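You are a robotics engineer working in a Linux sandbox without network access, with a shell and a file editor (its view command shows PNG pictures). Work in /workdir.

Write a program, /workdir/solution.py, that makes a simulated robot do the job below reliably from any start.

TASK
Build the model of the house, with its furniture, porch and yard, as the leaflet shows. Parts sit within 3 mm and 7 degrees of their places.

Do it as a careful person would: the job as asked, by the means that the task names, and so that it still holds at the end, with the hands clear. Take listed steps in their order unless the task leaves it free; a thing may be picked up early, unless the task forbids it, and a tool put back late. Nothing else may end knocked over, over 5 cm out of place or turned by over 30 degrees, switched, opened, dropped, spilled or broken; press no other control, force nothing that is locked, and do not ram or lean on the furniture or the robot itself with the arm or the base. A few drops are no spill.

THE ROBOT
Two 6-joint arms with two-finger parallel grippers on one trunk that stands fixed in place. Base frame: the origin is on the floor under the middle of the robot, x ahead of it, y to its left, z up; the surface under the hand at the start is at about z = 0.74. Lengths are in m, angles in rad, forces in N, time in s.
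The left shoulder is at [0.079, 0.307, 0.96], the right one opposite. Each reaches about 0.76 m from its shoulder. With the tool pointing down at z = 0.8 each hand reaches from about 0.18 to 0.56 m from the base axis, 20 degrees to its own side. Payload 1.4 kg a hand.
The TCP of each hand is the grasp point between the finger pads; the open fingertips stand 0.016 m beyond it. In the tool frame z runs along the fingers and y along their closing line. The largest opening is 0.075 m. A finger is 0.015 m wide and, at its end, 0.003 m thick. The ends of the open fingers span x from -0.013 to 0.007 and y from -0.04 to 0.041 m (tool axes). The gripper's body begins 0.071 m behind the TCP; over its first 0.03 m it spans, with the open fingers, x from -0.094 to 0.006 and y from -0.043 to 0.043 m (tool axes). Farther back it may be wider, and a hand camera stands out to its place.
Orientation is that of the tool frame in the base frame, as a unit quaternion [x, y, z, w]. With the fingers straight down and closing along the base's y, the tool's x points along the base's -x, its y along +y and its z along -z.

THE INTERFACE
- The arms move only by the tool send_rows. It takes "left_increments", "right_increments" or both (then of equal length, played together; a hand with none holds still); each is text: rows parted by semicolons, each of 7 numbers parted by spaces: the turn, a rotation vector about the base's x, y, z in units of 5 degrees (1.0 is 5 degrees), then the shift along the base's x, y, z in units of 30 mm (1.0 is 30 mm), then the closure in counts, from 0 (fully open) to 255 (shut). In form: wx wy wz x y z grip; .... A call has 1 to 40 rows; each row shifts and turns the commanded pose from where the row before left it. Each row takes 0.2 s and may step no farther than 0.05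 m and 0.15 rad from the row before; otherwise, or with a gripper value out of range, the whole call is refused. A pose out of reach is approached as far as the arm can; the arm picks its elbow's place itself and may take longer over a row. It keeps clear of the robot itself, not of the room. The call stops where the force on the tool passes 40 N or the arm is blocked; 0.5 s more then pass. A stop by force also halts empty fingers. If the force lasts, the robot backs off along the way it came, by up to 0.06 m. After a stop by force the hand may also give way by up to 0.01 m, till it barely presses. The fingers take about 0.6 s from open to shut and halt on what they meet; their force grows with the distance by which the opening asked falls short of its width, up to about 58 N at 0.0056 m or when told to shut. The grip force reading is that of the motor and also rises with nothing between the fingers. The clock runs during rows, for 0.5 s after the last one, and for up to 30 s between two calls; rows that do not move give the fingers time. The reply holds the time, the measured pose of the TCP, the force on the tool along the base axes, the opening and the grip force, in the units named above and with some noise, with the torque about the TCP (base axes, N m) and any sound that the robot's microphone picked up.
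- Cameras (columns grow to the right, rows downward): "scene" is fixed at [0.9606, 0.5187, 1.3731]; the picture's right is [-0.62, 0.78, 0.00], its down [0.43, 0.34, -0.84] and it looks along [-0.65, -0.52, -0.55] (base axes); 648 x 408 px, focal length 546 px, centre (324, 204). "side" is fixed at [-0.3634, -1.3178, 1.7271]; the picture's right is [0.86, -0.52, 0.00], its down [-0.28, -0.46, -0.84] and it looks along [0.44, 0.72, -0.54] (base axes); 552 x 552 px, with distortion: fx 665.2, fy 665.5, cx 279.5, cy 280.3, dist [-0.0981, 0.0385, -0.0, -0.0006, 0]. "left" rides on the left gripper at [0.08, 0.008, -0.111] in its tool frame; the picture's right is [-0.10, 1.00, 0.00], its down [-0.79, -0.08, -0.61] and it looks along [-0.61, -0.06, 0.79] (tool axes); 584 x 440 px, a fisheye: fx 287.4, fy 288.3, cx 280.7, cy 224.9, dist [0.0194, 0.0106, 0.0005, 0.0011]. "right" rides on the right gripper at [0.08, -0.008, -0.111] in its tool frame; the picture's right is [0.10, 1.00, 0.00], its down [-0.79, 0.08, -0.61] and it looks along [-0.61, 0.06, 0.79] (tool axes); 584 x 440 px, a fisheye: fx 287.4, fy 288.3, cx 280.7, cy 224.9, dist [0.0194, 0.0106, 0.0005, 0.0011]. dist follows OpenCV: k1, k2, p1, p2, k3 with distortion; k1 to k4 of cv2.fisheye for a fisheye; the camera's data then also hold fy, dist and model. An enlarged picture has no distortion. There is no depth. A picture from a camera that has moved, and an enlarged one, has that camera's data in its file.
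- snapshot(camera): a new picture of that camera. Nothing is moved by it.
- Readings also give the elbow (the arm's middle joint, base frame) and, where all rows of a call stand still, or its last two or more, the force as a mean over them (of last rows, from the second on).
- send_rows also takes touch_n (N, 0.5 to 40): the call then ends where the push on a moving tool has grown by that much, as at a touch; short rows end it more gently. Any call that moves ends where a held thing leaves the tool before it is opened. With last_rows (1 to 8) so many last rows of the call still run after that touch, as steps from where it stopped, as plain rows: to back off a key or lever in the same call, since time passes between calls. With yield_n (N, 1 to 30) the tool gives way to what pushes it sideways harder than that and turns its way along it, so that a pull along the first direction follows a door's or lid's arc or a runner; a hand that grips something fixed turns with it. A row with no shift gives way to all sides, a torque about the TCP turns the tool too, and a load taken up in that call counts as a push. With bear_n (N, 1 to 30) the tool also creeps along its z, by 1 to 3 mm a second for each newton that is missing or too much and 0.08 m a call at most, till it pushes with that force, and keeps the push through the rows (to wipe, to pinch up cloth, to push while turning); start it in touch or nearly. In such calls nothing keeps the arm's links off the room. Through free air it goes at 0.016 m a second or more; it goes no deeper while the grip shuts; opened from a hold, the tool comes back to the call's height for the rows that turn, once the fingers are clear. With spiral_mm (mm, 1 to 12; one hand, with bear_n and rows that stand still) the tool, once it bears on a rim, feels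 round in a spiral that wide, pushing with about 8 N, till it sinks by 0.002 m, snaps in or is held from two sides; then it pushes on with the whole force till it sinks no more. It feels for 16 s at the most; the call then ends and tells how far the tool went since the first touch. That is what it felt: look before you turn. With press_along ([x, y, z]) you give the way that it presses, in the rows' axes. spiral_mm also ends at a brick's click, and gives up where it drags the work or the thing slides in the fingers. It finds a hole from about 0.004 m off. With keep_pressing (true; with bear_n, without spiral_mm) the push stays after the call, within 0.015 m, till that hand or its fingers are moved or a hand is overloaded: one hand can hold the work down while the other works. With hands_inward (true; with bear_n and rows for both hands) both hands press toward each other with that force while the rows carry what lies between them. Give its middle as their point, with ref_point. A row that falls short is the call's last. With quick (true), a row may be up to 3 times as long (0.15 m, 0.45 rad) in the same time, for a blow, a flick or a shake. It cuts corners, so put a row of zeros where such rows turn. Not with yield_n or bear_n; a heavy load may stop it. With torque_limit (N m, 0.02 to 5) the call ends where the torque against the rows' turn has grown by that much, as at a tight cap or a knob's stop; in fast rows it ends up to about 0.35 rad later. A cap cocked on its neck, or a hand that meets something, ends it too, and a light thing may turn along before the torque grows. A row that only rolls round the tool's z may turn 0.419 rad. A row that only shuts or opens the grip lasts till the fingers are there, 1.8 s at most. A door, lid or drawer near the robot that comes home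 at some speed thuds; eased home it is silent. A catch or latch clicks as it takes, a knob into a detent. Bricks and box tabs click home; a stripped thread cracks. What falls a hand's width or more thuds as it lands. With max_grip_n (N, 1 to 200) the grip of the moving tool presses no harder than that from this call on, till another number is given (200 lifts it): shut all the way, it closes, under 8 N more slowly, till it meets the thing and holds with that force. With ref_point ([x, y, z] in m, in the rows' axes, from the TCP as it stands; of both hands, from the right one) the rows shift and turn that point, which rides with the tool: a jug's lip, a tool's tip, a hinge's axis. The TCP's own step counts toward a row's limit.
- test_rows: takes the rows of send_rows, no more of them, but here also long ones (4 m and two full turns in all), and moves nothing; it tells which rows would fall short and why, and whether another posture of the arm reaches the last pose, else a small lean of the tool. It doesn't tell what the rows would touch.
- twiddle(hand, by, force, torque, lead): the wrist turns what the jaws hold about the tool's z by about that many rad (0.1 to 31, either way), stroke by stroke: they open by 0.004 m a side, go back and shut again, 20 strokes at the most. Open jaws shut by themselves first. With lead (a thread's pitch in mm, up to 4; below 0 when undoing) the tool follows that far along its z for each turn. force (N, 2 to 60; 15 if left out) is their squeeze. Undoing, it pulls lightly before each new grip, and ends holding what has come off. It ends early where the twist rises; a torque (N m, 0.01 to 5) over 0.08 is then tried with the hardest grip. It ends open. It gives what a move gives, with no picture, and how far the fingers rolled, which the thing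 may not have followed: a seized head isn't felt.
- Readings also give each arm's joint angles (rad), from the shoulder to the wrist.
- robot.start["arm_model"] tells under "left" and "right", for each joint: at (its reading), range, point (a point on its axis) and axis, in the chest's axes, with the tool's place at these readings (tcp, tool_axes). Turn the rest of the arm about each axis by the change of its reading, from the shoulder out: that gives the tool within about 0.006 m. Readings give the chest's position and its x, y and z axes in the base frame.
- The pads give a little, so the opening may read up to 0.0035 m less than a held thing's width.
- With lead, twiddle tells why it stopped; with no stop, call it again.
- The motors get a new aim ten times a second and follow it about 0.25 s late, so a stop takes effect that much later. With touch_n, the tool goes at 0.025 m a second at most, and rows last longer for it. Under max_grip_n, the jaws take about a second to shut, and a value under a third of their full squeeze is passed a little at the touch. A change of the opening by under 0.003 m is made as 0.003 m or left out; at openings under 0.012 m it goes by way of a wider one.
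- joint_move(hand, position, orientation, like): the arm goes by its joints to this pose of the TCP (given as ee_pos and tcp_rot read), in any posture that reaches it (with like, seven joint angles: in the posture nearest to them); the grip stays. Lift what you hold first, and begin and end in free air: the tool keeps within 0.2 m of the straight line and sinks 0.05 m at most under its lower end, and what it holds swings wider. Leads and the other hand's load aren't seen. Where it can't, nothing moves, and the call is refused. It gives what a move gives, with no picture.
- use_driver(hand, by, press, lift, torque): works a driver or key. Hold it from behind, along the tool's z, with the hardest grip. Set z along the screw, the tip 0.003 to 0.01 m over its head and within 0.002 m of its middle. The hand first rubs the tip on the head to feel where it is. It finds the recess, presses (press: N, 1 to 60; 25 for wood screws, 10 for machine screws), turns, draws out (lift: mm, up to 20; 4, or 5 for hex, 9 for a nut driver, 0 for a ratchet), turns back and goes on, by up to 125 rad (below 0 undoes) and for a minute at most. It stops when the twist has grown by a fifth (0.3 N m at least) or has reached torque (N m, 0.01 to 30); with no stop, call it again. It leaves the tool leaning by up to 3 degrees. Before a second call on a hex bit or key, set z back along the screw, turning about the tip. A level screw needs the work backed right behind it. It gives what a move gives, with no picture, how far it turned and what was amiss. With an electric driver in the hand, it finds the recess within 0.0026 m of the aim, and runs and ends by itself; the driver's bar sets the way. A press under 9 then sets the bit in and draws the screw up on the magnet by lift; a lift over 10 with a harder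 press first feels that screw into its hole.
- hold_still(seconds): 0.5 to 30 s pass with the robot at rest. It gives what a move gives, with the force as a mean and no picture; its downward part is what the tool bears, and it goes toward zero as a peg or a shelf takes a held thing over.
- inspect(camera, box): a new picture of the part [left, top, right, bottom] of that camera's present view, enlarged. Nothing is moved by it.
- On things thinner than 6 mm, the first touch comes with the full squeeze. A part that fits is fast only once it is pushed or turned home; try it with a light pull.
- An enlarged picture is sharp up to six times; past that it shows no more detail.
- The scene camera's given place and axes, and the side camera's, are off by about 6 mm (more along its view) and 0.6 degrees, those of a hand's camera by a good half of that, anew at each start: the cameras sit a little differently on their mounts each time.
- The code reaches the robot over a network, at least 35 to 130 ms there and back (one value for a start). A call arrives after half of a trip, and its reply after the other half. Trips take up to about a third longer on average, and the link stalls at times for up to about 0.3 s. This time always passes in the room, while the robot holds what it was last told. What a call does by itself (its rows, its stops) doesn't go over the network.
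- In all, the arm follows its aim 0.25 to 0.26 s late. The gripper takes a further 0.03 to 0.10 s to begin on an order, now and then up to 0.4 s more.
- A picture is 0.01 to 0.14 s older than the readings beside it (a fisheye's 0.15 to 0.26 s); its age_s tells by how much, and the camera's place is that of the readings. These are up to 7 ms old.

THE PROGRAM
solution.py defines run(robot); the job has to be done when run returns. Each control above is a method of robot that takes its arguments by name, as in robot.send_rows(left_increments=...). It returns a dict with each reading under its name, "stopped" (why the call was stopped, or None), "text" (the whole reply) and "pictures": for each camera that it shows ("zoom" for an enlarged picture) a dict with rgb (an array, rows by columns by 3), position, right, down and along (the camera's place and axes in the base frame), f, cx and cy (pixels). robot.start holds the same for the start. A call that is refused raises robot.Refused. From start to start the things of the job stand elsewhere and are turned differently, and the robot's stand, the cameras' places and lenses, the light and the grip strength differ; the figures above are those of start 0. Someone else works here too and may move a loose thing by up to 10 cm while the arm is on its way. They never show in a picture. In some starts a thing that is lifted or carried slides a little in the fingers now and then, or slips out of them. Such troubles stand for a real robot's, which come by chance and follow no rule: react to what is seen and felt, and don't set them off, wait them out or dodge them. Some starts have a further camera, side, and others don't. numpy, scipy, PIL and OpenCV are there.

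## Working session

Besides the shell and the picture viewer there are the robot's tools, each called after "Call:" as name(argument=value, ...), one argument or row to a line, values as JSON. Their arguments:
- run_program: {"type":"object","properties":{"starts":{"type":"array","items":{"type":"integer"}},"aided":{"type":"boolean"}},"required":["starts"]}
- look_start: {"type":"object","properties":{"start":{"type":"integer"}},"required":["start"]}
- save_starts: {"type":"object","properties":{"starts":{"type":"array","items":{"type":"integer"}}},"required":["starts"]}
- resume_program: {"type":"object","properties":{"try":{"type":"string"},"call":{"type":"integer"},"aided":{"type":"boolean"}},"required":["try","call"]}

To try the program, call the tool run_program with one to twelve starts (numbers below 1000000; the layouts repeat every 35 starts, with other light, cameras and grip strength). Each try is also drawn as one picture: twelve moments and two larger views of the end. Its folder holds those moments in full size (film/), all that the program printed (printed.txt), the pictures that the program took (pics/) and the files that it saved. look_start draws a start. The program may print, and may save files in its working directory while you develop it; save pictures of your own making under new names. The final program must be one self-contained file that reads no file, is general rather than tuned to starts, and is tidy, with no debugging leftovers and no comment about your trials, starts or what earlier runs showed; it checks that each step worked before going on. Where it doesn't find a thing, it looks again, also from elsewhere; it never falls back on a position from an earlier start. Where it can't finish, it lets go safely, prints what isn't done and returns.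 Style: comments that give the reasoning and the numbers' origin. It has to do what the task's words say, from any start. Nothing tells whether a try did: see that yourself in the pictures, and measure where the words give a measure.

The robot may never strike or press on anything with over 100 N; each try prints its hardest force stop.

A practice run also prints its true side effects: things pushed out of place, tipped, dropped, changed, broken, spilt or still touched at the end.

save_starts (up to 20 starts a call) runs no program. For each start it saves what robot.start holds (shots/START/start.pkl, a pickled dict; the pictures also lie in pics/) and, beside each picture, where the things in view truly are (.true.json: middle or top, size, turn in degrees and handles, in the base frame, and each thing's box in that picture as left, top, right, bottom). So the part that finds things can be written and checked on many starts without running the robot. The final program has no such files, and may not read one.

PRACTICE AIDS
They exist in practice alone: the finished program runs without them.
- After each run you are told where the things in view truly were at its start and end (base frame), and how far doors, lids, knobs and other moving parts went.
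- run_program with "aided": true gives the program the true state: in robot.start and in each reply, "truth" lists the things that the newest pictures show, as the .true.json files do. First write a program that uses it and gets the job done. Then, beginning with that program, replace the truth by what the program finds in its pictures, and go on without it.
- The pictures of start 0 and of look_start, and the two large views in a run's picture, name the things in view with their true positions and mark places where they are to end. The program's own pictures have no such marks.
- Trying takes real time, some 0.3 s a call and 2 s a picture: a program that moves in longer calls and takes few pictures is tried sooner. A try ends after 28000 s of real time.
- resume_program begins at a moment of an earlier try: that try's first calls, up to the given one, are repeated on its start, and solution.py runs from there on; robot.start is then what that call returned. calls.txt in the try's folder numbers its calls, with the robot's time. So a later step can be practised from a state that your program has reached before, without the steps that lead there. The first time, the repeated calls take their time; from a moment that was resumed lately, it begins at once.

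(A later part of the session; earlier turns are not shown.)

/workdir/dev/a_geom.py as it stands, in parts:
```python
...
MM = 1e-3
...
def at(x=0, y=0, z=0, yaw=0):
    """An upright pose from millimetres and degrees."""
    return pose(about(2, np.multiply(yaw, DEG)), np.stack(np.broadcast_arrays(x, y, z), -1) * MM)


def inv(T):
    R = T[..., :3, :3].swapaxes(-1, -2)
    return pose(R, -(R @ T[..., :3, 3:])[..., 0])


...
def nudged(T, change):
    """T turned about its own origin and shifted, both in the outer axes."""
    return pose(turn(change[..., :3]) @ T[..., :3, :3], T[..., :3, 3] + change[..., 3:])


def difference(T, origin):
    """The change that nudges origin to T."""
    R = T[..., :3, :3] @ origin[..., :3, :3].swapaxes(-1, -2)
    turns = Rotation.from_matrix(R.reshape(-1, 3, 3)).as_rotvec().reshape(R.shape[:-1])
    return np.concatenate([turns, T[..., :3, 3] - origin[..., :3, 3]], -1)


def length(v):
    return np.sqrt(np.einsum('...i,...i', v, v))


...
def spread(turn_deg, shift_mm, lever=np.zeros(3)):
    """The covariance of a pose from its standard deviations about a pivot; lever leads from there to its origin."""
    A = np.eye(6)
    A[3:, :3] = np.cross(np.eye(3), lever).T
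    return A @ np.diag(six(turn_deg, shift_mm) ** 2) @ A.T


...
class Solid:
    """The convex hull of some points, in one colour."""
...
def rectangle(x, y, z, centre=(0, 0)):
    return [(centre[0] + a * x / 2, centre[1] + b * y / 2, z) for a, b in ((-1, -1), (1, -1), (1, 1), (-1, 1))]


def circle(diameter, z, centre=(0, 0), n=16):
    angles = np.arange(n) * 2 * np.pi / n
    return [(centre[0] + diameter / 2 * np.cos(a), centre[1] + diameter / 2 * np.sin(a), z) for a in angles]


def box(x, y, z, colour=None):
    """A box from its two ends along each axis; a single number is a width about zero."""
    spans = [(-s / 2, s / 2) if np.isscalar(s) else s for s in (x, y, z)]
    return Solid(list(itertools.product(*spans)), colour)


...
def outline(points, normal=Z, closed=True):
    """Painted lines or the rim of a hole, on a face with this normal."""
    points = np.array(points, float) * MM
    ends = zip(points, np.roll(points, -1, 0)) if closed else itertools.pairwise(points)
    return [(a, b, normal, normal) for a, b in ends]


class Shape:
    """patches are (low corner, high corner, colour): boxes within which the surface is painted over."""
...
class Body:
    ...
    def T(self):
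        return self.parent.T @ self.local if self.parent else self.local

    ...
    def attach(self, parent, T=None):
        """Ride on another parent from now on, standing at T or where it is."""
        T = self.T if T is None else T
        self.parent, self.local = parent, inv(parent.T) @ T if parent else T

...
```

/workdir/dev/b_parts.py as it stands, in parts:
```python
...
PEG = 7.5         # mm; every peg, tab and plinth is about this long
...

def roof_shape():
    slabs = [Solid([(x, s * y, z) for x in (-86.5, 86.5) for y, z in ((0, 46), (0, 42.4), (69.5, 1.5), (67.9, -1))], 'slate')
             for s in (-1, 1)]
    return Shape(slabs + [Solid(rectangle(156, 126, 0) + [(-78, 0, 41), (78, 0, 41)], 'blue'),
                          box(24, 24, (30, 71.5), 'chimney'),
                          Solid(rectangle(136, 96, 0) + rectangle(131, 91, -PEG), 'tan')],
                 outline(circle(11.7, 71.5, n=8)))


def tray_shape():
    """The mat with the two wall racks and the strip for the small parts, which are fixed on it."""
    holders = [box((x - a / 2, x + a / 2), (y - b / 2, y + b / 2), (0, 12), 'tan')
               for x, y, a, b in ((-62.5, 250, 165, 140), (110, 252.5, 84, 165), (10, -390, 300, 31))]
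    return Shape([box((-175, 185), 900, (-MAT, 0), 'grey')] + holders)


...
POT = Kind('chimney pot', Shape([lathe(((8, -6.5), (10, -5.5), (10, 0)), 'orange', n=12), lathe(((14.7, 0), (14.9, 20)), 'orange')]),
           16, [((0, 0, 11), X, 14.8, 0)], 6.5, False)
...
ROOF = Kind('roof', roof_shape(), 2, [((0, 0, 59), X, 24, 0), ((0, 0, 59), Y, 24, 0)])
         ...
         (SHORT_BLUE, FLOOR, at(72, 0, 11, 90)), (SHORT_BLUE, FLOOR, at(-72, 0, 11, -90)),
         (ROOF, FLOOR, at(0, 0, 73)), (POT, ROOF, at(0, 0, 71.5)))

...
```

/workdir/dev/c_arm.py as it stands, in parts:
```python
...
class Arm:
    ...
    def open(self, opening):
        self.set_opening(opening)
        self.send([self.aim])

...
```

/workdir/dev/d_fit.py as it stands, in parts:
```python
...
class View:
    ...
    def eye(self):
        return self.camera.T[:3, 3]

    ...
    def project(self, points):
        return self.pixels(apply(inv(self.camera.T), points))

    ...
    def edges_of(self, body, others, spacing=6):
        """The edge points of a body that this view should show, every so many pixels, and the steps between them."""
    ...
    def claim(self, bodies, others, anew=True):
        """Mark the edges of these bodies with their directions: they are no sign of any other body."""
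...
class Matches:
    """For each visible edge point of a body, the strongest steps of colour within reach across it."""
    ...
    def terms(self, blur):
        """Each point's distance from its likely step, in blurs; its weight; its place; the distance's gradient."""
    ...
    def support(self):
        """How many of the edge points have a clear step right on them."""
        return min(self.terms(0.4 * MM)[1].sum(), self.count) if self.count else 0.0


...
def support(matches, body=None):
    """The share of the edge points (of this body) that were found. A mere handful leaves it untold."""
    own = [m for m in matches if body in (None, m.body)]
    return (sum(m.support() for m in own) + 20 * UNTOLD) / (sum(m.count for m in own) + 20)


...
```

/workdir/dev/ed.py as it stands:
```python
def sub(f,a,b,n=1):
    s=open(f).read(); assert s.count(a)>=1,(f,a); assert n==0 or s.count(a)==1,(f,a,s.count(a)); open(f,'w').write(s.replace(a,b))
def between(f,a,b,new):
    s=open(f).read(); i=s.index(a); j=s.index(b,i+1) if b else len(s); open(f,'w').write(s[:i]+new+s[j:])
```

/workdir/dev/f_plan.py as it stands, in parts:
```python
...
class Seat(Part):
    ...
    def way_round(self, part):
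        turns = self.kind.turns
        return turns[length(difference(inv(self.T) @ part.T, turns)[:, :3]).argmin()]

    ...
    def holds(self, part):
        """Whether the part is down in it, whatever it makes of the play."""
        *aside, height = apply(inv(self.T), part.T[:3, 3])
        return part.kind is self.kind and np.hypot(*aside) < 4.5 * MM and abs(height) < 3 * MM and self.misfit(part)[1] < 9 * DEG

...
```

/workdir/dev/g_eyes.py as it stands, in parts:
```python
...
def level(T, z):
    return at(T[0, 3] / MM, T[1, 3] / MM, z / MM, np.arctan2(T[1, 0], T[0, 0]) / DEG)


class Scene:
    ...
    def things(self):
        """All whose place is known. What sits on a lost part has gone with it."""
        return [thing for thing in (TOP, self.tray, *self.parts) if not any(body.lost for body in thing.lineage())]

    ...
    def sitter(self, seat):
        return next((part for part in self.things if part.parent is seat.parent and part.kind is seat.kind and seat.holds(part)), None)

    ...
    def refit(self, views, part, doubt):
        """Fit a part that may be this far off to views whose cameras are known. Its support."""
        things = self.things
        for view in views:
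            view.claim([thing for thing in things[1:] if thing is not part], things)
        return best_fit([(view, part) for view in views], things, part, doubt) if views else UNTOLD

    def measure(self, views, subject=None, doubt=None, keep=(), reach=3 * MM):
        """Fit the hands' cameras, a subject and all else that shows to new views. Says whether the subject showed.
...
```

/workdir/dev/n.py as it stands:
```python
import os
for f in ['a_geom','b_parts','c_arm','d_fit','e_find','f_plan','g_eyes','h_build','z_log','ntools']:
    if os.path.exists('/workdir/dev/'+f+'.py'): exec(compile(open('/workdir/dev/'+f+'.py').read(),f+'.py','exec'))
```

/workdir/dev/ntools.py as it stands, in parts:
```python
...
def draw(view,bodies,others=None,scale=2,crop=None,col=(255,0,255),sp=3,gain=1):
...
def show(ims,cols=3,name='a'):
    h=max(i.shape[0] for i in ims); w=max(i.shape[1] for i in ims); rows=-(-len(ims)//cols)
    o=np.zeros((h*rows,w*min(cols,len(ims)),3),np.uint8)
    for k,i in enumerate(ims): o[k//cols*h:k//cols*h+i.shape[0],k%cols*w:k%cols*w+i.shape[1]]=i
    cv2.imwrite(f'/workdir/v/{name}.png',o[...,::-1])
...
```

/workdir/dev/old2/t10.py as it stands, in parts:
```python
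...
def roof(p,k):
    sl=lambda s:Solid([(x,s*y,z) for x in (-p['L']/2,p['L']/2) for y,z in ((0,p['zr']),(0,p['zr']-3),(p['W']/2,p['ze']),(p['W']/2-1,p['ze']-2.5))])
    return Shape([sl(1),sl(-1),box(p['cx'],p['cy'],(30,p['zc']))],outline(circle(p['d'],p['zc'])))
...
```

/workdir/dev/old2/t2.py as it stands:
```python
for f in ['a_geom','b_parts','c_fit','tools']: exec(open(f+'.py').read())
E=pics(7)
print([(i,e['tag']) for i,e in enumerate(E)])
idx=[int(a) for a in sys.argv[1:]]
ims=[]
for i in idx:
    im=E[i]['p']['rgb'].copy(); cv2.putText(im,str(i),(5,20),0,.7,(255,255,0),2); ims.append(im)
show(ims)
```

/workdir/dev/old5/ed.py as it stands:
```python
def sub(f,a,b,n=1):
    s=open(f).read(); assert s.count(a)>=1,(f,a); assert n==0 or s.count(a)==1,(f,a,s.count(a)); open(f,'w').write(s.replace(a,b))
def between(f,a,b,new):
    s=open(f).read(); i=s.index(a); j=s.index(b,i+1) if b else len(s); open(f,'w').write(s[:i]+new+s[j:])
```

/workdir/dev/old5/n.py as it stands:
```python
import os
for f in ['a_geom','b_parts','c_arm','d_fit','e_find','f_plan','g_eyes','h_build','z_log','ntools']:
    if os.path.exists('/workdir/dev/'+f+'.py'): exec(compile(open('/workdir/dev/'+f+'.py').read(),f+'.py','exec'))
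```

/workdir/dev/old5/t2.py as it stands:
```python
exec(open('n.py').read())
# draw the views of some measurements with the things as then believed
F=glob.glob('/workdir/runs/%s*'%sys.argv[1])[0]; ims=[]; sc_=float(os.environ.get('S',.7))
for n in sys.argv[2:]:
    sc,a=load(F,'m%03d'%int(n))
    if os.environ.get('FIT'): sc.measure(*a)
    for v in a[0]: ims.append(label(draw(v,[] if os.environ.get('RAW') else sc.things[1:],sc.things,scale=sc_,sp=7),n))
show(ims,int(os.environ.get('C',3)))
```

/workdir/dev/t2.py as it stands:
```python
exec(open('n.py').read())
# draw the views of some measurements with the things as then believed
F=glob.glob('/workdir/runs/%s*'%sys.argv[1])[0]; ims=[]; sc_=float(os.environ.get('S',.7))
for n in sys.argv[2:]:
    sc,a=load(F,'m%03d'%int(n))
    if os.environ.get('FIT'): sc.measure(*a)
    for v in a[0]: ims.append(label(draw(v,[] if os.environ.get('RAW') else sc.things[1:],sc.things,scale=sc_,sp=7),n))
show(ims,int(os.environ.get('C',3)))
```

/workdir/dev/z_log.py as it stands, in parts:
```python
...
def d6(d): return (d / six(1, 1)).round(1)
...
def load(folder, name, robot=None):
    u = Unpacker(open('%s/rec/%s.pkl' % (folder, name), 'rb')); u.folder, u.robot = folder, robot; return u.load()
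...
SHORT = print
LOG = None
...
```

View /workdir/v/a.png

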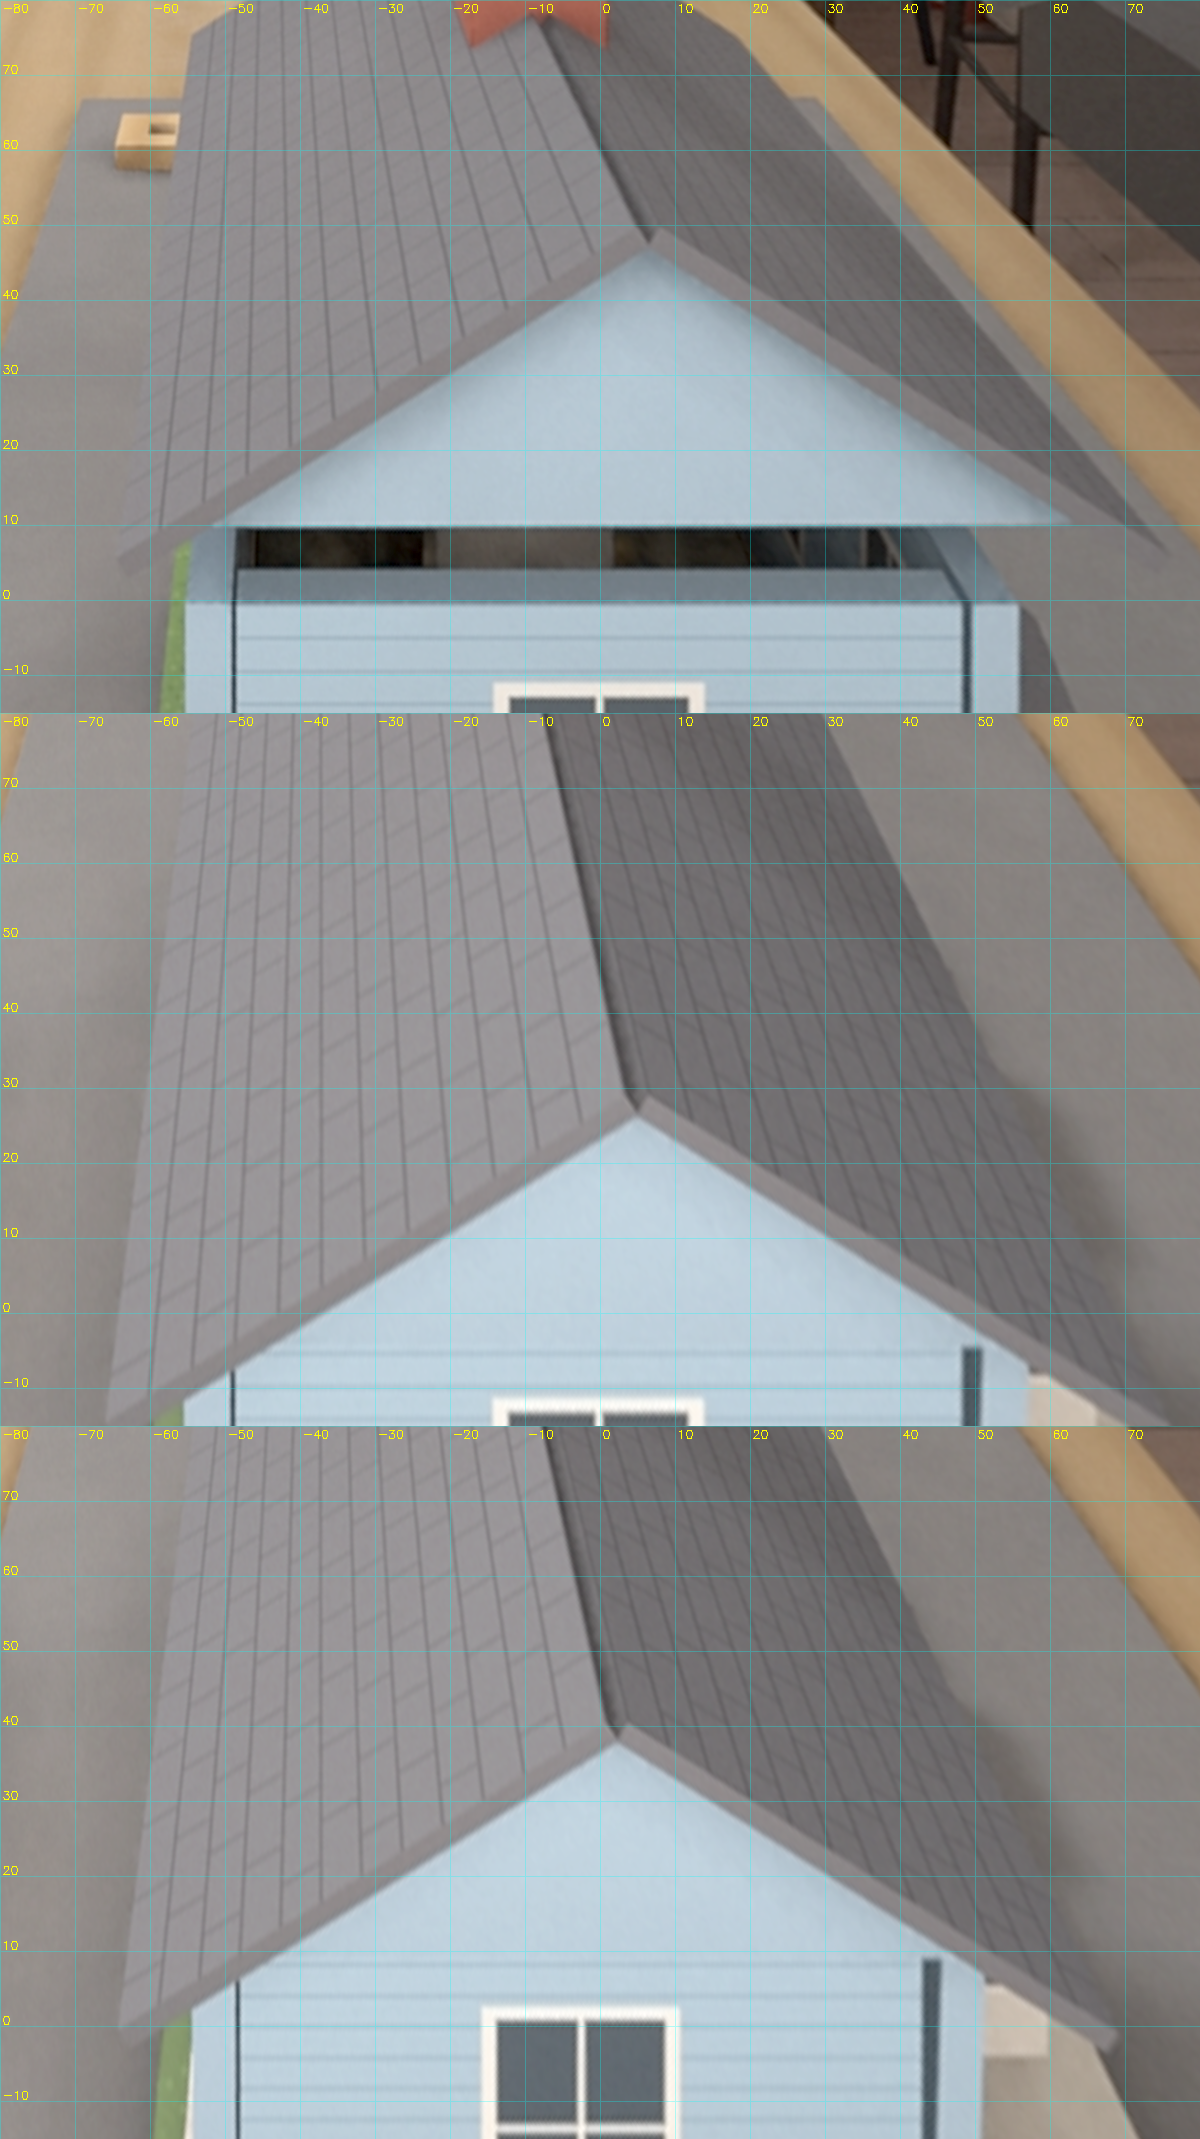

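```bash
cd /workdir/dev; cat > sf.py <<'E'
if 'MM' not in globals(): exec(open('n.py').read())
import re
def shape_fit(make,P,groups,free,reaches=(4,3,2,1.5,1.2,1.2),sigma=3):
    """groups: (views, others, body, cov). Joint fit of parameters and poses."""
    P=dict(P); T0=[g[2].local for g in groups]
    for reach in reaches:
        sh=make(**P); E=sh.edges[:,:2]; D=[]
        for k in free:
            ends=make(**(P|{k:P[k]+.02})).edges[:,:2].reshape(-1,3); e=E.reshape(-1,3)
            D.append(((ends[length(e[:,None]-ends).argmin(1)]-e)/.02).reshape(E.shape))
        D=np.array(D); n=len(free); H=np.zeros((n+6*len(groups),)*2); g=np.zeros(len(H)); H[:n,:n]=np.eye(n)/sigma**2; tot=[]
        for i,(views,others,body,cov) in enumerate(groups):
            body.shape=sh; s=slice(n+6*i,n+6*i+6); H[s,s]+=np.linalg.inv(cov); g[s]+=np.linalg.solve(cov,difference(body.local,T0[i]))
            for v in views:
                m=Matches(v,body,others,reach*MM,4)
                if m.count<4: continue
                r,w,world,normal=m.terms(reach*MM/3); w=2*np.sqrt(w*min(1,100/m.count)); tot.append((m.support(),m.count))
                ab=E[:,1]-E[:,0]; t=(((m.points[:,None]-E[:,0])*ab).sum(-1)/(ab*ab).sum(1)).clip(0,1); k=length(m.points[:,None]-E[:,0]-t[...,None]*ab).argmin(1); t=t[np.arange(len(k)),k]
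                dP=D[:,k,0]*(1-t)[:,None]+D[:,k,1]*t[:,None]
                J=np.zeros((len(r),len(g))); J[:,:n]=(dP*(normal@body.T[:3,:3])).sum(-1).T
                axes=body.parent.T[:3,:3] if body.parent else np.eye(3); J[:,s]=np.c_[np.cross(world-body.T[:3,3],normal)@axes,normal@axes]; J*=w[:,None]; H+=J.T@J; g+=J.T@(r*w)
        step=-np.linalg.solve(H,g); sd=np.sqrt(np.diag(np.linalg.inv(H)))
        for j,k in enumerate(free): P[k]+=step[j]
        for i,gr in enumerate(groups): gr[2].local=nudged(gr[2].local,step[n+6*i:n+6*i+6])
        tot=np.sum(tot,0); SHORT('%.3f'%(tot[0]/tot[1]),*('%s=%.2f'%(k,P[k]) for k in free),flush=True)
    SHORT('sd',sd[:n].round(2)); return P
def measurements(run,regex):
    F=glob.glob('/workdir/runs/%s*'%run)[0]
    return [(F,int(re.match(r'\s*m(\d+)',l)[1])) for l in open(F+'/log.txt') if re.match(r'\s*m\d+ c',l) and re.search(regex,l)]
def quiet(): 
    global LOG; globals()['print']=lambda *a,**k:None
E
cat > w5.py <<'E'
exec(open('sf.py').read()); quiet()
def make(L,h,w,g,t,e,cx,cy,zc,d):
    s=np.hypot(w,h); a=np.array([w,-h])/s; n=np.array([h,w])/s; top=np.array([0,h])
    slabs=[Solid([(x,k*y,z) for x in (-L,L) for y,z in (top,top+t*n,top+(s+e)*a,top+(s+e)*a+t*n)],'slate') for k in (-1,1)]
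    return Shape(slabs+[Solid(rectangle(2*g,2*w,0)+[(-g,0,h),(g,0,h)],'blue'),box(cx,cy,(25,zc),'chimney'),Solid(rectangle(136,96,0)+rectangle(131,91,-PEG),'tan')],outline(circle(d,zc,n=8)))
groups=[]
for run,ns in (('024_start9',(184,186,188,189,191,197,199,200,201)),):
  pass
for run in ('024_start9','024_start6','024_start5'):
    ms=measurements(run,r'roof \d') ; ms=[m for m in ms]
    k=0
    for F,n in ms:
        sc,a=load(F,'m%03d'%n); roof=next(p for p in sc.parts if p.kind is ROOF)
        if a[1] is not roof or k>6: continue
        k+=1; sc.measure(*a); seat=sc.seats[18]
        if seat.holds(roof) and sc.held is not roof or roof.seated:
            roof.attach(seat.parent); roof.local=level(roof.local,.073); cov=spread((.2,.2,1),(1,1,.1)); tag='seated'
        else: cov=spread(2,2); tag='free'
        for v in a[0]: v.claim([t for t in sc.things[1:] if t is not roof],sc.things)
        groups.append((a[0],sc.things,roof,cov)); SHORT(run,n,tag,len(a[0]))
P=dict(L=85,h=38,w=58,g=77,t=3,e=9,cx=24,cy=24,zc=69.5,d=11.7)
P=shape_fit(make,P,groups,list(P),(4,3,2.5,2,1.5,1.5,1.2,1.2))
gs=[g for g in groups if len(g[0])==2]
show([draw(v,[g[2]],g[1],scale=1.05,sp=7) for g in (gs[1],gs[3]) for v in g[0]],2)
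E
OMP_NUM_THREADS=1 python3 w5.py
```

```text
024_start9 184 free 1
024_start9 185 free 2
024_start9 186 free 2
024_start9 187 free 2
024_start9 188 seated 2
024_start9 189 seated 1
024_start9 190 free 2
024_start6 157 free 1
024_start6 158 free 2
024_start6 159 free 2
024_start6 160 free 2
024_start6 161 seated 2
024_start6 172 seated 1
024_start6 173 free 2
024_start5 176 free 1
024_start5 177 free 2
024_start5 178 free 2
024_start5 179 free 2
024_start5 180 seated 2
024_start5 185 seated 1
024_start5 186 free 2
0.206 L=86.03 h=41.67 w=63.28 g=75.50 t=1.39 e=2.96 cx=24.10 cy=23.65 zc=70.72 d=10.15
0.353 L=86.77 h=42.84 w=65.92 g=75.73 t=0.58 e=0.12 cx=24.08 cy=23.54 zc=71.08 d=9.77
0.488 L=86.97 h=42.98 w=67.15 g=75.92 t=0.36 e=-1.21 cx=24.05 cy=23.51 zc=71.47 d=10.19
0.511 L=87.01 h=42.54 w=67.03 g=76.42 t=0.41 e=-1.13 cx=24.01 cy=23.58 zc=71.57 d=11.12
0.547 L=87.01 h=42.27 w=66.89 g=76.66 t=0.44 e=-1.01 cx=24.04 cy=23.54 zc=71.55 d=11.68
0.562 L=86.98 h=42.17 w=66.68 g=76.72 t=0.50 e=-0.86 cx=24.05 cy=23.49 zc=71.51 d=11.93
0.574 L=86.97 h=42.14 w=66.50 g=76.75 t=0.46 e=-0.69 cx=24.05 cy=23.43 zc=71.35 d=12.02
0.582 L=86.95 h=42.15 w=66.34 g=76.75 t=0.43 e=-0.53 cx=24.05 cy=23.37 zc=71.19 d=12.05
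sd [0.02 0.03 0.02 0.06 0.02 0.03 0.05 0.06 0.04 0.12]
```

```bash
cd /workdir/dev; python3 - <<'E'
exec(open('ed.py').read())
sub('w5.py',"else: cov=spread(2,2); tag='free'","else: cov=spread(2,2); tag='free'; roof.local=roof.local@at(z=2)")
sub('w5.py',"P=dict(L=85,h=38,w=58,g=77,t=3,e=9,cx=24,cy=24,zc=69.5,d=11.7)","P=dict(L=87,h=40,w=62,g=77,t=3,e=4,cx=24,cy=24,zc=69.5,d=11.7)")
sub('w5.py',"(4,3,2.5,2,1.5,1.5,1.2,1.2)","(2.5,2.5,2,2,2,1.5,1.5,1.5,1.2,1.2,1.2,1.2)")
sub('w5.py',"; SHORT(run,n,tag,len(a[0]))","")
E
OMP_NUM_THREADS=1 python3 w5.py
```

```text
0.460 L=86.71 h=41.08 w=64.89 g=77.25 t=2.21 e=0.61 cx=23.91 cy=23.82 zc=70.86 d=11.01
0.586 L=86.55 h=41.72 w=66.16 g=77.02 t=1.89 e=-1.04 cx=23.88 cy=23.72 zc=71.73 d=11.46
0.622 L=86.41 h=41.47 w=65.66 g=77.28 t=2.15 e=-0.83 cx=23.85 cy=23.67 zc=71.84 d=11.78
0.653 L=86.32 h=41.32 w=65.32 g=77.32 t=2.42 e=-0.73 cx=23.81 cy=23.66 zc=71.97 d=11.82
0.669 L=86.27 h=41.24 w=65.16 g=77.28 t=2.57 e=-0.70 cx=23.79 cy=23.64 zc=72.07 d=11.82
0.681 L=86.25 h=41.13 w=64.99 g=77.24 t=2.74 e=-0.66 cx=23.81 cy=23.65 zc=72.18 d=11.84
0.688 L=86.24 h=41.10 w=64.93 g=77.21 t=2.80 e=-0.65 cx=23.80 cy=23.65 zc=72.22 d=11.84
0.690 L=86.24 h=41.11 w=64.94 g=77.19 t=2.82 e=-0.67 cx=23.79 cy=23.65 zc=72.25 d=11.83
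0.692 L=86.25 h=41.11 w=64.87 g=77.16 t=2.88 e=-0.64 cx=23.79 cy=23.66 zc=72.30 d=11.83
0.695 L=86.25 h=41.11 w=64.86 g=77.14 t=2.89 e=-0.64 cx=23.79 cy=23.66 zc=72.31 d=11.82
0.696 L=86.26 h=41.11 w=64.85 g=77.15 t=2.90 e=-0.63 cx=23.79 cy=23.66 zc=72.31 d=11.83
0.697 L=86.26 h=41.08 w=64.80 g=77.18 t=2.90 e=-0.57 cx=23.79 cy=23.65 zc=72.29 d=11.83
sd [0.02 0.03 0.04 0.06 0.02 0.05 0.04 0.05 0.04 0.11]
```

View /workdir/v/a.png

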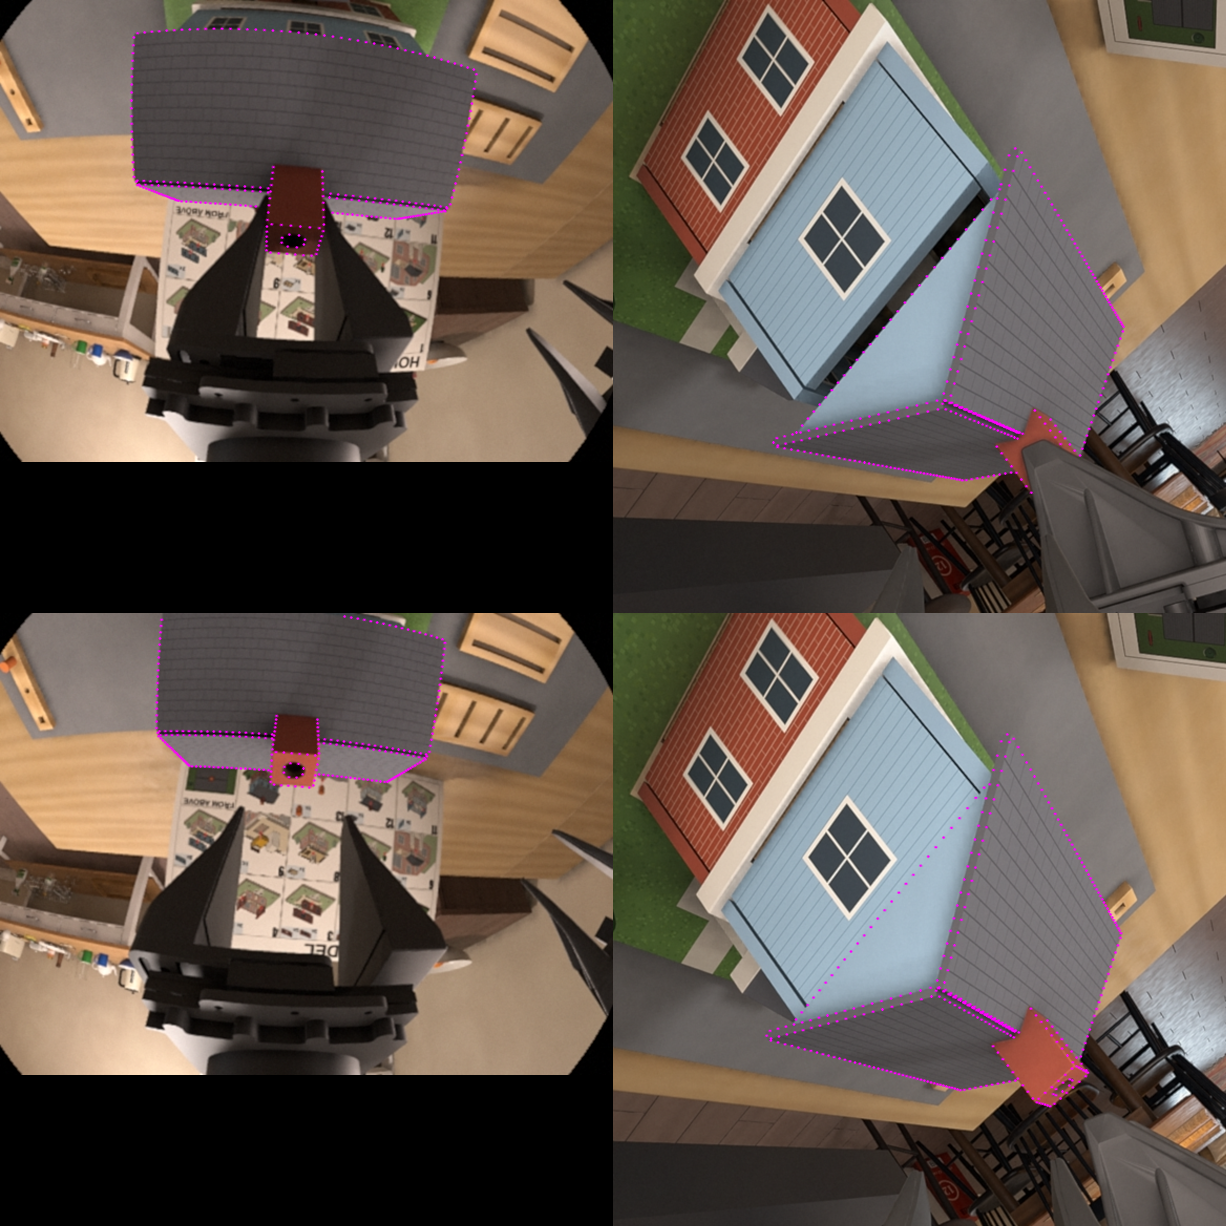

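```bash
cd /workdir/dev; python3 - <<'E'
exec(open('ed.py').read())
between('b_parts.py',"def roof_shape():","def tray_shape",'''def roof_shape():
    slabs = [Solid([(x, s * y, z) for x in (-86.2, 86.2) for y, z in ((0, 41.1), (1.6, 43.6), (64.3, 0.3), (65.9, 2.8))], 'slate')
             for s in (-1, 1)]
    return Shape(slabs + [Solid(rectangle(154.4, 128.6, 0) + [(-77.2, 0, 41), (77.2, 0, 41)], 'blue'),
                          box(23.8, 23.8, (25, 72.2), 'chimney'),
                          Solid(rectangle(136, 96, 0) + rectangle(131, 91, -PEG), 'tan')],
                 outline(circle(11.8, 72.2, n=8)))


''')
sub('b_parts.py',"(POT, ROOF, at(0, 0, 71.5))","(POT, ROOF, at(0, 0, 72.2))")
E
./lg 024_start9 881 902 'refit|m1'; S=.7 FIT=1 C=3 python3 t2.py 024_start9 175 176 177 178 179 >/dev/null
```

```text
  m175 c881 p[294, 295] ok 1.1s lawn_base 0.63/88 short_blu 0.71/420 | cam[0 0 0.1 0.3 -0.1 -0.2] cam[0 -0.1 0 0 0 0.1] short_blu[0 0.6 0 0 0.4 -0.2]
  m176 c885 p[296] ok 0.3s lawn_base 0.63/122 | cam[-0.1 0 0 -0.1 -0.4 0.4]
  m177 c890 p[297] ok 0.4s lawn_base 0.69/117 | cam[0 0.1 0 -0.1 0 0.2]
  m178 c895 p[298] ok 0.3s lawn_base 0.67/90 | cam[0 0.1 0.1 -0.1 0.4 -0.3]
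  m179 c898 p[299] ok 0.2s lawn_base 0.68/104 | cam[0 0 0.1 0.2 0.3 0.2]
  m180 c902 p[300] ok 0.3s lawn_base 0.62/126 | cam[-0.1 0 0 0.1 -0.2 0.4]
   refit sofa 0.42 [0 0 0 0 0 0] misfit 0.3 1.0
   refit table 0.42 [0 0 0 0 0 0] misfit 0.7 1.1
   refit doorway_w 0.73 [0 -1.5 0.2 1.3 0.1 -1.2] misfit 1.4 1.9
   refit long_bric 0.55 [0.5 0.5 -0.2 0 -0.5 0.1] misfit 1.0 0.9
   refit short_bri 0.61 [5.9 0 -1.3 0.1 2.6 0.4] misfit 0.5 6.6
   refit short_bri 0.63 [-3.1 0 0.1 0.5 -1.8 1 ] misfit 1.1 3.4
   refit column 0.61 [1.3 0.7 1.5 -0.6 1.1 0 ] misfit 1.0 2.3
   refit column 0.47 [2.7 0.8 -1.3 -1.2 0.3 0 ] misfit 1.1 2.9
   refit porch_roo 0.69 [0 -0.5 0 0.1 -0.2 -0.1] misfit 0.8 0.7
   refit sign 0.70 [-0.7 -1.6 0.7 1.2 -0.3 -0.1] misfit 0.1 2.0
   refit tree 0.64 [2.6 -1 0.1 0.4 1.2 -0.5] misfit 0.9 3.1
   refit tree 0.70 [-0.4 -1.7 -0.2 1 0.1 0.7] misfit 0.7 2.9
   refit upper_flo 0.71 [0.4 0.1 0.3 0.1 0 -0.1] misfit 0.8 0.3
   refit bed 0.64 [0.4 -0.1 -0.4 -0.1 0.4 0.2] misfit 1.1 0.7
   refit long_blue 0.67 [-0.4 -1.1 -0.5 0.9 0.1 0.1] misfit 1.4 1.3
   refit long_blue 0.69 [-0.5 -7.9 -0.1 -0.4 0.1 0.6] misfit 3.3 8.1
   refit short_blu 0.70 [-2.4 -0.3 -0.5 0 -2.4 0.8] misfit 1.4 1.0
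   refit short_blu 0.68 [-0.5 0.1 -0.4 0.3 -0.2 -0.4] misfit 1.3 0.5
```

View /workdir/v/a.png

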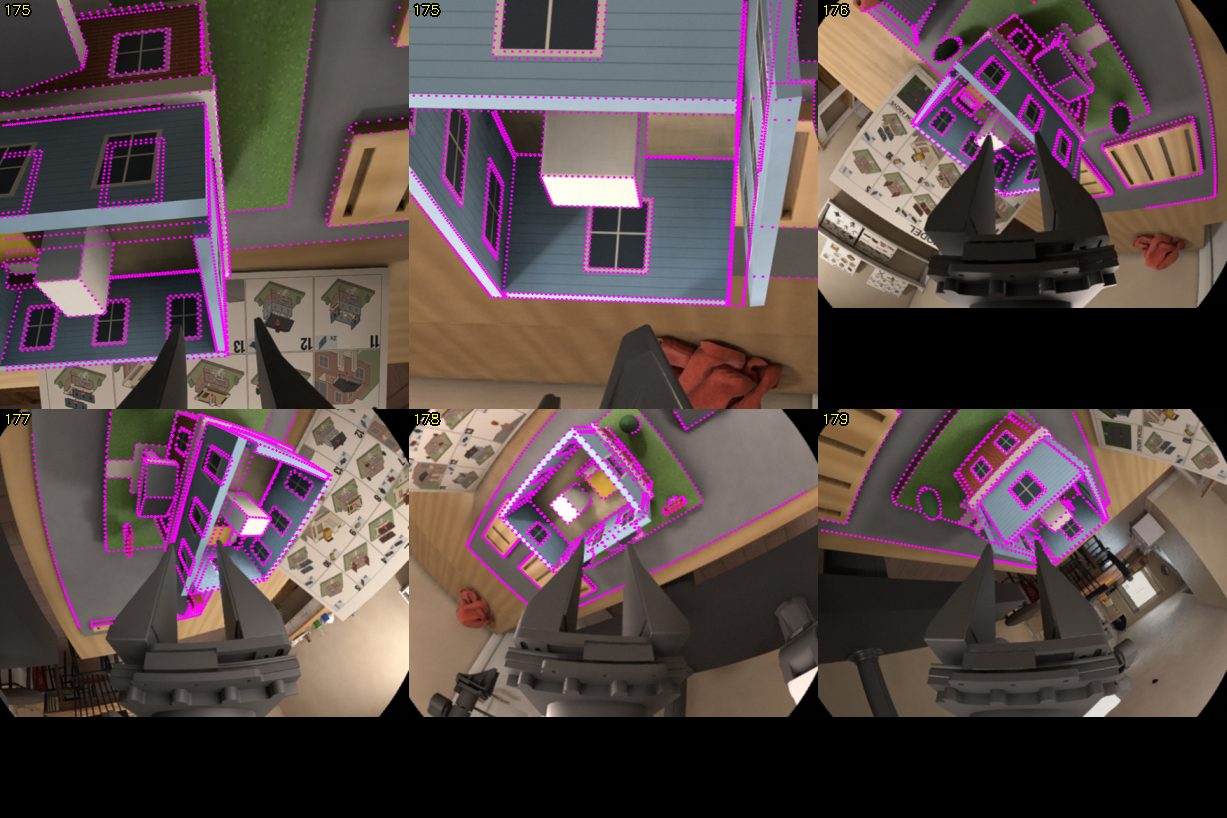

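```bash
cd /workdir/dev; cat > w6.py <<'E'
exec(open('sf.py').read()); quiet()
F='/workdir/runs/024_start9'; views=[]
for n in range(176,181):
    sc,a=load(F,'m%03d'%n); sc.measure(*a); views+=a[0]
part=sc.sitter(sc.seats[4]); ims=[]
def crop(v):
    p=v.project(part.corners); lo=p.min(0)-8; hi=p.max(0)+8; return [*lo,*hi]
vs=[v for v in views if len(v.edges_of(part,sc.things)[0])>15]
ims+=[draw(v,[part],sc.things,scale=4,crop=crop(v),gain=1.6) for v in vs]
T=part.T; SHORT(sc.refit(views,part,spread(1.5,1)),d6(difference(part.T,T)))
ims+=[draw(v,[part],sc.things,scale=4,crop=crop(v),gain=1.6) for v in vs]
show(ims,len(vs))
E
OMP_NUM_THREADS=1 python3 w6.py; ./lg 024_start9 770 881 'm1|rel|way_in|PUT' | cut -c1-170
```

```text
0.6504471086927746 [ 6.58 -0.2   0.53  0.05  2.75  0.39]
 PUT c770 right long_blue seat (467.0 -104.2 844.9 yaw 88.6 lean 0.2) lean 20
  m157 c775 p[260, 261] ok 1.0s lawn_base 0.63/33 long_blue 0.77/960 | cam[0 -0.1 0.1 0.6 -0.4 -0.3] cam[0 0 0 -0.1 0.5 0.1] long_blue[0.3 0 0 -0.5 -0.4 -0.7]
     rel [-0.2 0.1 0.1 1.1 1.2 48.9]
  m158 c779 p[262, 263] ok 0.8s lawn_base 0.67/53 long_blue 0.78/796 | cam[0 0 0 0 -0.2 -0.1] cam[0 0 0 0.1 0.2 0.1] long_blue[0 -0.1 0.1 -0.2 -0.1 0 ]
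     rel [0 -0.3 0.1 1.1 -1.4 13.3]
  m159 c785 p[264, 265] ok 0.8s lawn_base 0.69/98 long_blue 0.75/728 | cam[0 0 0 0 -0.2 -0.1] cam[0 -0.1 0 0.3 0.2 -0.1] long_blue[-0.2 0 0.1 -0.1 0.1 0 ]
     rel [0.3 -0.3 0 0.2 0.5 1.1]
  m160 c791 p[266, 267] ok 0.9s lawn_base 0.73/128 long_blue 0.81/727 | cam[0 0 0 0 -0.1 0 ] cam[0 -0.1 0.1 0.1 0.3 0.2] long_blue[0.1 0 0 -0.2 0.2 0.1]
     rel [0 0 0 -0.2 -0.1 0.1]
  m161 c795 p[268] ok 0.3s lawn_base 0.50/38 short_blu 0.74/274 | cam[-0.1 0.1 0.1 0.7 -0.4 -0.5] short_blu[0.1 -0.1 0.2 -0.1 0 0.5]
 PUT c803 right short_blu seat (412.8 -175.2 844.2 yaw -1.4 lean 0.1) lean 40
  m162 c809 p[269, 270] ok 0.8s lawn_base 0.57/21 short_blu 0.70/525 | cam[0 0 0.1 0 -0.5 0.1] cam[0 0 -0.1 0.3 0.7 -0.3] short_blu[-1.9 -0.1 -0.6 0.2 2 -0.4]
     rel [1.3 -0.2 1.6 -0.4 2.4 81.7]
   way_in [0.2 0 0 ]
  m163 c813 p[271, 272] ok 0.7s lawn_base 0.61/28 short_blu 0.68/490 | cam[0 0 0 -0.1 -0.2 0.1] cam[0 0 -0.1 0.5 0.5 -0.5] short_blu[0.2 0.4 0.4 0.6 -0.3 -0.1]
     rel [-0.8 0.2 -2.3 0.5 -2.4 65.8]
  m164 c818 p[273, 274] ok 0.7s lawn_base 0.61/28 short_blu 0.68/516 | cam[0 0 0 0 0 0.1] cam[0 -0.1 -0.1 0.2 0.1 -0.2] short_blu[-1.8 -0.5 -1.2 -1 2 -0.2]
     rel [0.5 -0.8 2.2 1.2 1.8 56.6]
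   way_in [0.2 0 0 ]
  m165 c824 p[275, 276] ok 0.7s lawn_base 0.65/50 short_blu 0.70/351 | cam[0 0 0 -0.1 -0.3 0.1] cam[0.1 0.1 0 0.2 0.5 -0.4] short_blu[-0.1 0.4 0.4 0.9 0.1 0.2]
     rel [-0.4 0.8 -2.3 -0.4 -1.5 8.7]
  m166 c829 p[277, 278] ok 0.8s lawn_base 0.66/51 short_blu 0.70/336 | cam[0 0 0 -0.2 -0.1 0.1] cam[0.1 0 -0.1 0.2 0.3 -0.3] short_blu[-0.5 -0.1 -0.1 -0.1 0 0 ]
     rel [0.1 -0.3 0.6 0.4 -0.3 2.1]
  m167 c834 p[279, 280] ok 1.5s lawn_base 0.65/48 short_blu 0.70/340 | cam[0 0 0 0 0.1 -0.2] cam[0 0.1 -0.1 0.2 -0.1 -0.8] short_blu[0.3 2.2 -0.3 -2.8 0.8 -0.2]
     rel [2.3 -0.1 -0.4 0.3 2.5 0.3]
  m168 c836 p[281] ok 0.2s lawn_base 0.51/39 short_blu 0.68/143 | cam[0 0.1 -0.1 -0.4 -0.4 -0.2] short_blu[0 0.1 -0.5 -0.6 -0.4 0.5]
 PUT c842 left short_blu seat (416.7 -31.4 844.6 yaw 178.6 lean 0.1) lean 30
  m169 c848 p[282, 283] ok 0.8s lawn_base 0.61/30 short_blu 0.71/526 | cam[0 0 0 -0.2 -0.8 -0.3] cam[0.1 0 0 0.1 0.4 -0.4] short_blu[-0.3 -0.2 0.3 -1.3 0.2 -0.5]
     rel [-0.3 0.1 0 -1 1.2 84 ]
   way_in [-0.2 0 0 ]
  m170 c852 p[284, 285] ok 1.0s lawn_base 0.61/32 short_blu 0.70/527 | cam[0 -0.1 0 -0.2 -0.6 0 ] cam[0 0 0 0.1 0.3 -0.2] short_blu[-0.2 0 0.4 -0.1 0.1 0.1]
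     rel [0.2 0.3 -0.2 0 1 66.9]
  m171 c856 p[286, 287] ok 0.9s lawn_base 0.61/33 short_blu 0.74/513 | cam[-0.1 -0.1 0.1 0.4 -0.1 0.5] cam[0 0 0 -0.2 -0.1 0 ] short_blu[-0.3 0.2 0.5 0.6 0.1 0.5]
     rel [0.1 0 0.2 -0.3 0.2 55.9]
   way_in [-0.4 0 0 ]
  m172 c863 p[288, 289] ok 0.8s lawn_base 0.65/64 short_blu 0.76/423 | cam[0 0 0.1 0.1 -0.2 -0.2] cam[0 0 0 -0.1 0.2 0.1] short_blu[0 -0.2 0.4 -0.7 -0.1 -0.4]
     rel [0.2 0.4 0 -1.4 0 10.5]
  m173 c872 p[290, 291] ok 1.2s lawn_base 0.59/66 short_blu 0.73/371 | cam[-0.1 0 0.1 0 -0.1 0.4] cam[0 -0.1 0.1 0.3 0.4 -0.1] short_blu[0.1 -0.1 0.3 -0.1 -0.2 0.1]
     rel [-0.1 -0.1 0.1 0 -0.1 8.3]
  m174 c876 p[292, 293] ok 0.8s lawn_base 0.63/89 short_blu 0.71/412 | cam[0 0 -0.1 -0.1 -0.4 -0.2] cam[0 0 0 0.1 0.3 -0.1] short_blu[-0.2 0.1 0.2 0.2 0.4 -0.5]
     rel [-0.3 -0.1 0 -0.2 0.1 3.1]
  m175 c881 p[294, 295] ok 1.1s lawn_base 0.63/88 short_blu 0.71/420 | cam[0 0 0.1 0.3 -0.1 -0.2] cam[0 -0.1 0 0 0 0.1] short_blu[0 0.6 0 0 0.4 -0.2]
     rel [-0.4 0 0 -0.1 0.1 0.1]
```

View /workdir/v/a.png

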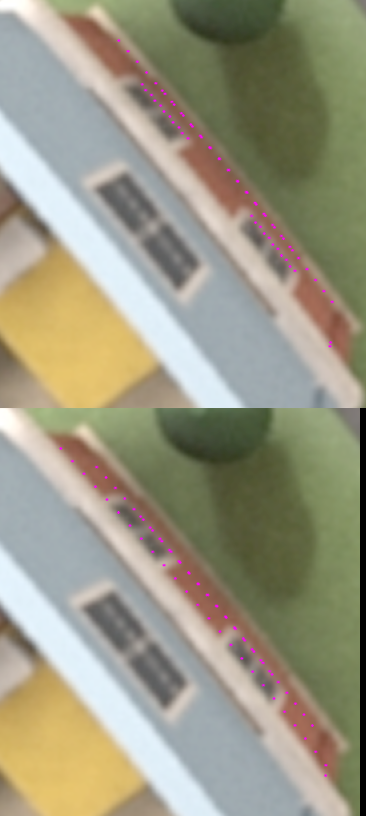

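```bash
cd /workdir/dev; cat > w6.py <<'E'
exec(open('sf.py').read()); quiet()
F=glob.glob('/workdir/runs/'+sys.argv[1]+'*')[0]
for n in range(int(sys.argv[2]),int(sys.argv[3])+1):
    sc,a=load(F,'m%03d'%n); sc.measure(*a); out=[]
    for k in map(int,sys.argv[4:]):
        seat=sc.seats[k]; part=sc.sitter(seat)
        if part:
            L=part.local; s0=support([Matches(v,part,sc.things,1.2*MM) for v in a[0]]); s=sc.refit(a[0],part,spread((4,.3,.5),(.7,.7,.2)) if abs(seat.local[0,0])>.5 else spread((.3,4,.5),(.7,.7,.2))); out+=['%.2f>%.2f/%d'%(s0,s,sum(len(v.edges_of(part,sc.things)[0]) for v in a[0])),d6(difference(inv(seat.T)@part.T,seat.way_round(part))).round(1)]
    SHORT(n,*out)
E
OMP_NUM_THREADS=1 python3 w6.py 024_start9 160 175 14 15; S=.7 C=4 RAW=1 python3 t2.py 024_start9 162 163 164 166 >/dev/null
```

```text
160 0.71>0.75/688 [ 0.  -0.   0.   0.2 -0.   0.2] 0.73>0.82/856 [-0.  -0.  -0.  -0.2 -0.2  0.1]
161 0.42>0.42/0 [ 0.2 -0.  -0.   0.4  0.4  0. ] 0.42>0.42/0 [-0.  -0.  -0.  -0.2 -0.2  0.1]
162 0.63>0.71/770 [ 0.2  0.  -0.2  0.1  0.2  0.2] 0.71>0.72/613 [ 0.3  0.  -0.1 -0.1  0.3  0. ]
163 0.64>0.72/794 [ 0.3  0.  -0.2 -0.   0.4  0.2] 0.71>0.71/576 [ 0.4  0.  -0.1 -0.3  0.3 -0. ]
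164 0.64>0.70/810 [ 0.4  0.1 -0.2  0.1  0.5  0.2] 0.70>0.70/596 [ 0.4 -0.  -0.1 -0.2  0.3  0.1]
165 0.68>0.71/748 [ 0.  -0.  -0.   0.3  0.1  0. ] 0.76>0.72/444 [ 0.5 -0.  -0.  -0.3  0.3 -0. ]
166 0.68>0.71/764 [-0.   0.1  0.   0.1  0.1  0. ] 0.76>0.86/369 [ 0.2 -0.1  0.1 -0.2  0.1 -0.1]
167 0.67>0.72/771 [ 0.1  0.  -0.1  0.2  0.1  0.1] 0.77>0.77/627 [ 0.3  0.  -0.1 -0.5  0.2  0. ]
168 0.42>0.42/0 [ 0.2 -0.  -0.   0.4  0.4  0. ] 0.42>0.42/0 [-0.  -0.  -0.  -0.2 -0.2  0.1]
169 0.70>0.72/600 [ 1.   0.1 -0.   0.3  1.1  0. ] 0.70>0.72/722 [-0.4 -0.1 -0.  -0.3 -0.2  0.2]
170 0.70>0.73/634 [ 1.   0.  -0.   0.4  1.2  0. ] 0.70>0.72/695 [-0.4 -0.1  0.  -0.4 -0.2  0.3]
171 0.70>0.72/643 [ 0.9 -0.  -0.   0.5  1.1 -0. ] 0.70>0.72/671 [-0.3 -0.   0.  -0.2 -0.2  0.2]
172 0.67>0.78/647 [ 0.6  0.  -0.1  0.7  0.6  0.1] 0.47>0.71/542 [ 1.9 -0.  -0.2 -0.6  0.1  0.4]
173 0.35>0.70/633 [ 7.7  0.   0.   0.6 -0.3  0.6] 0.68>0.70/543 [-0.3 -0.  -0.2 -0.5  0.1  0.2]
174 0.39>0.69/657 [ 7.6  0.   0.2  0.5 -0.2  0.5] 0.66>0.72/537 [-0.3 -0.1 -0.2 -0.2  0.2  0.1]
175 0.44>0.73/681 [ 7.6  0.   0.1  0.4 -0.4  0.6] 0.68>0.72/619 [-0.2 -0.  -0.2 -0.2  0.2  0.1]
```

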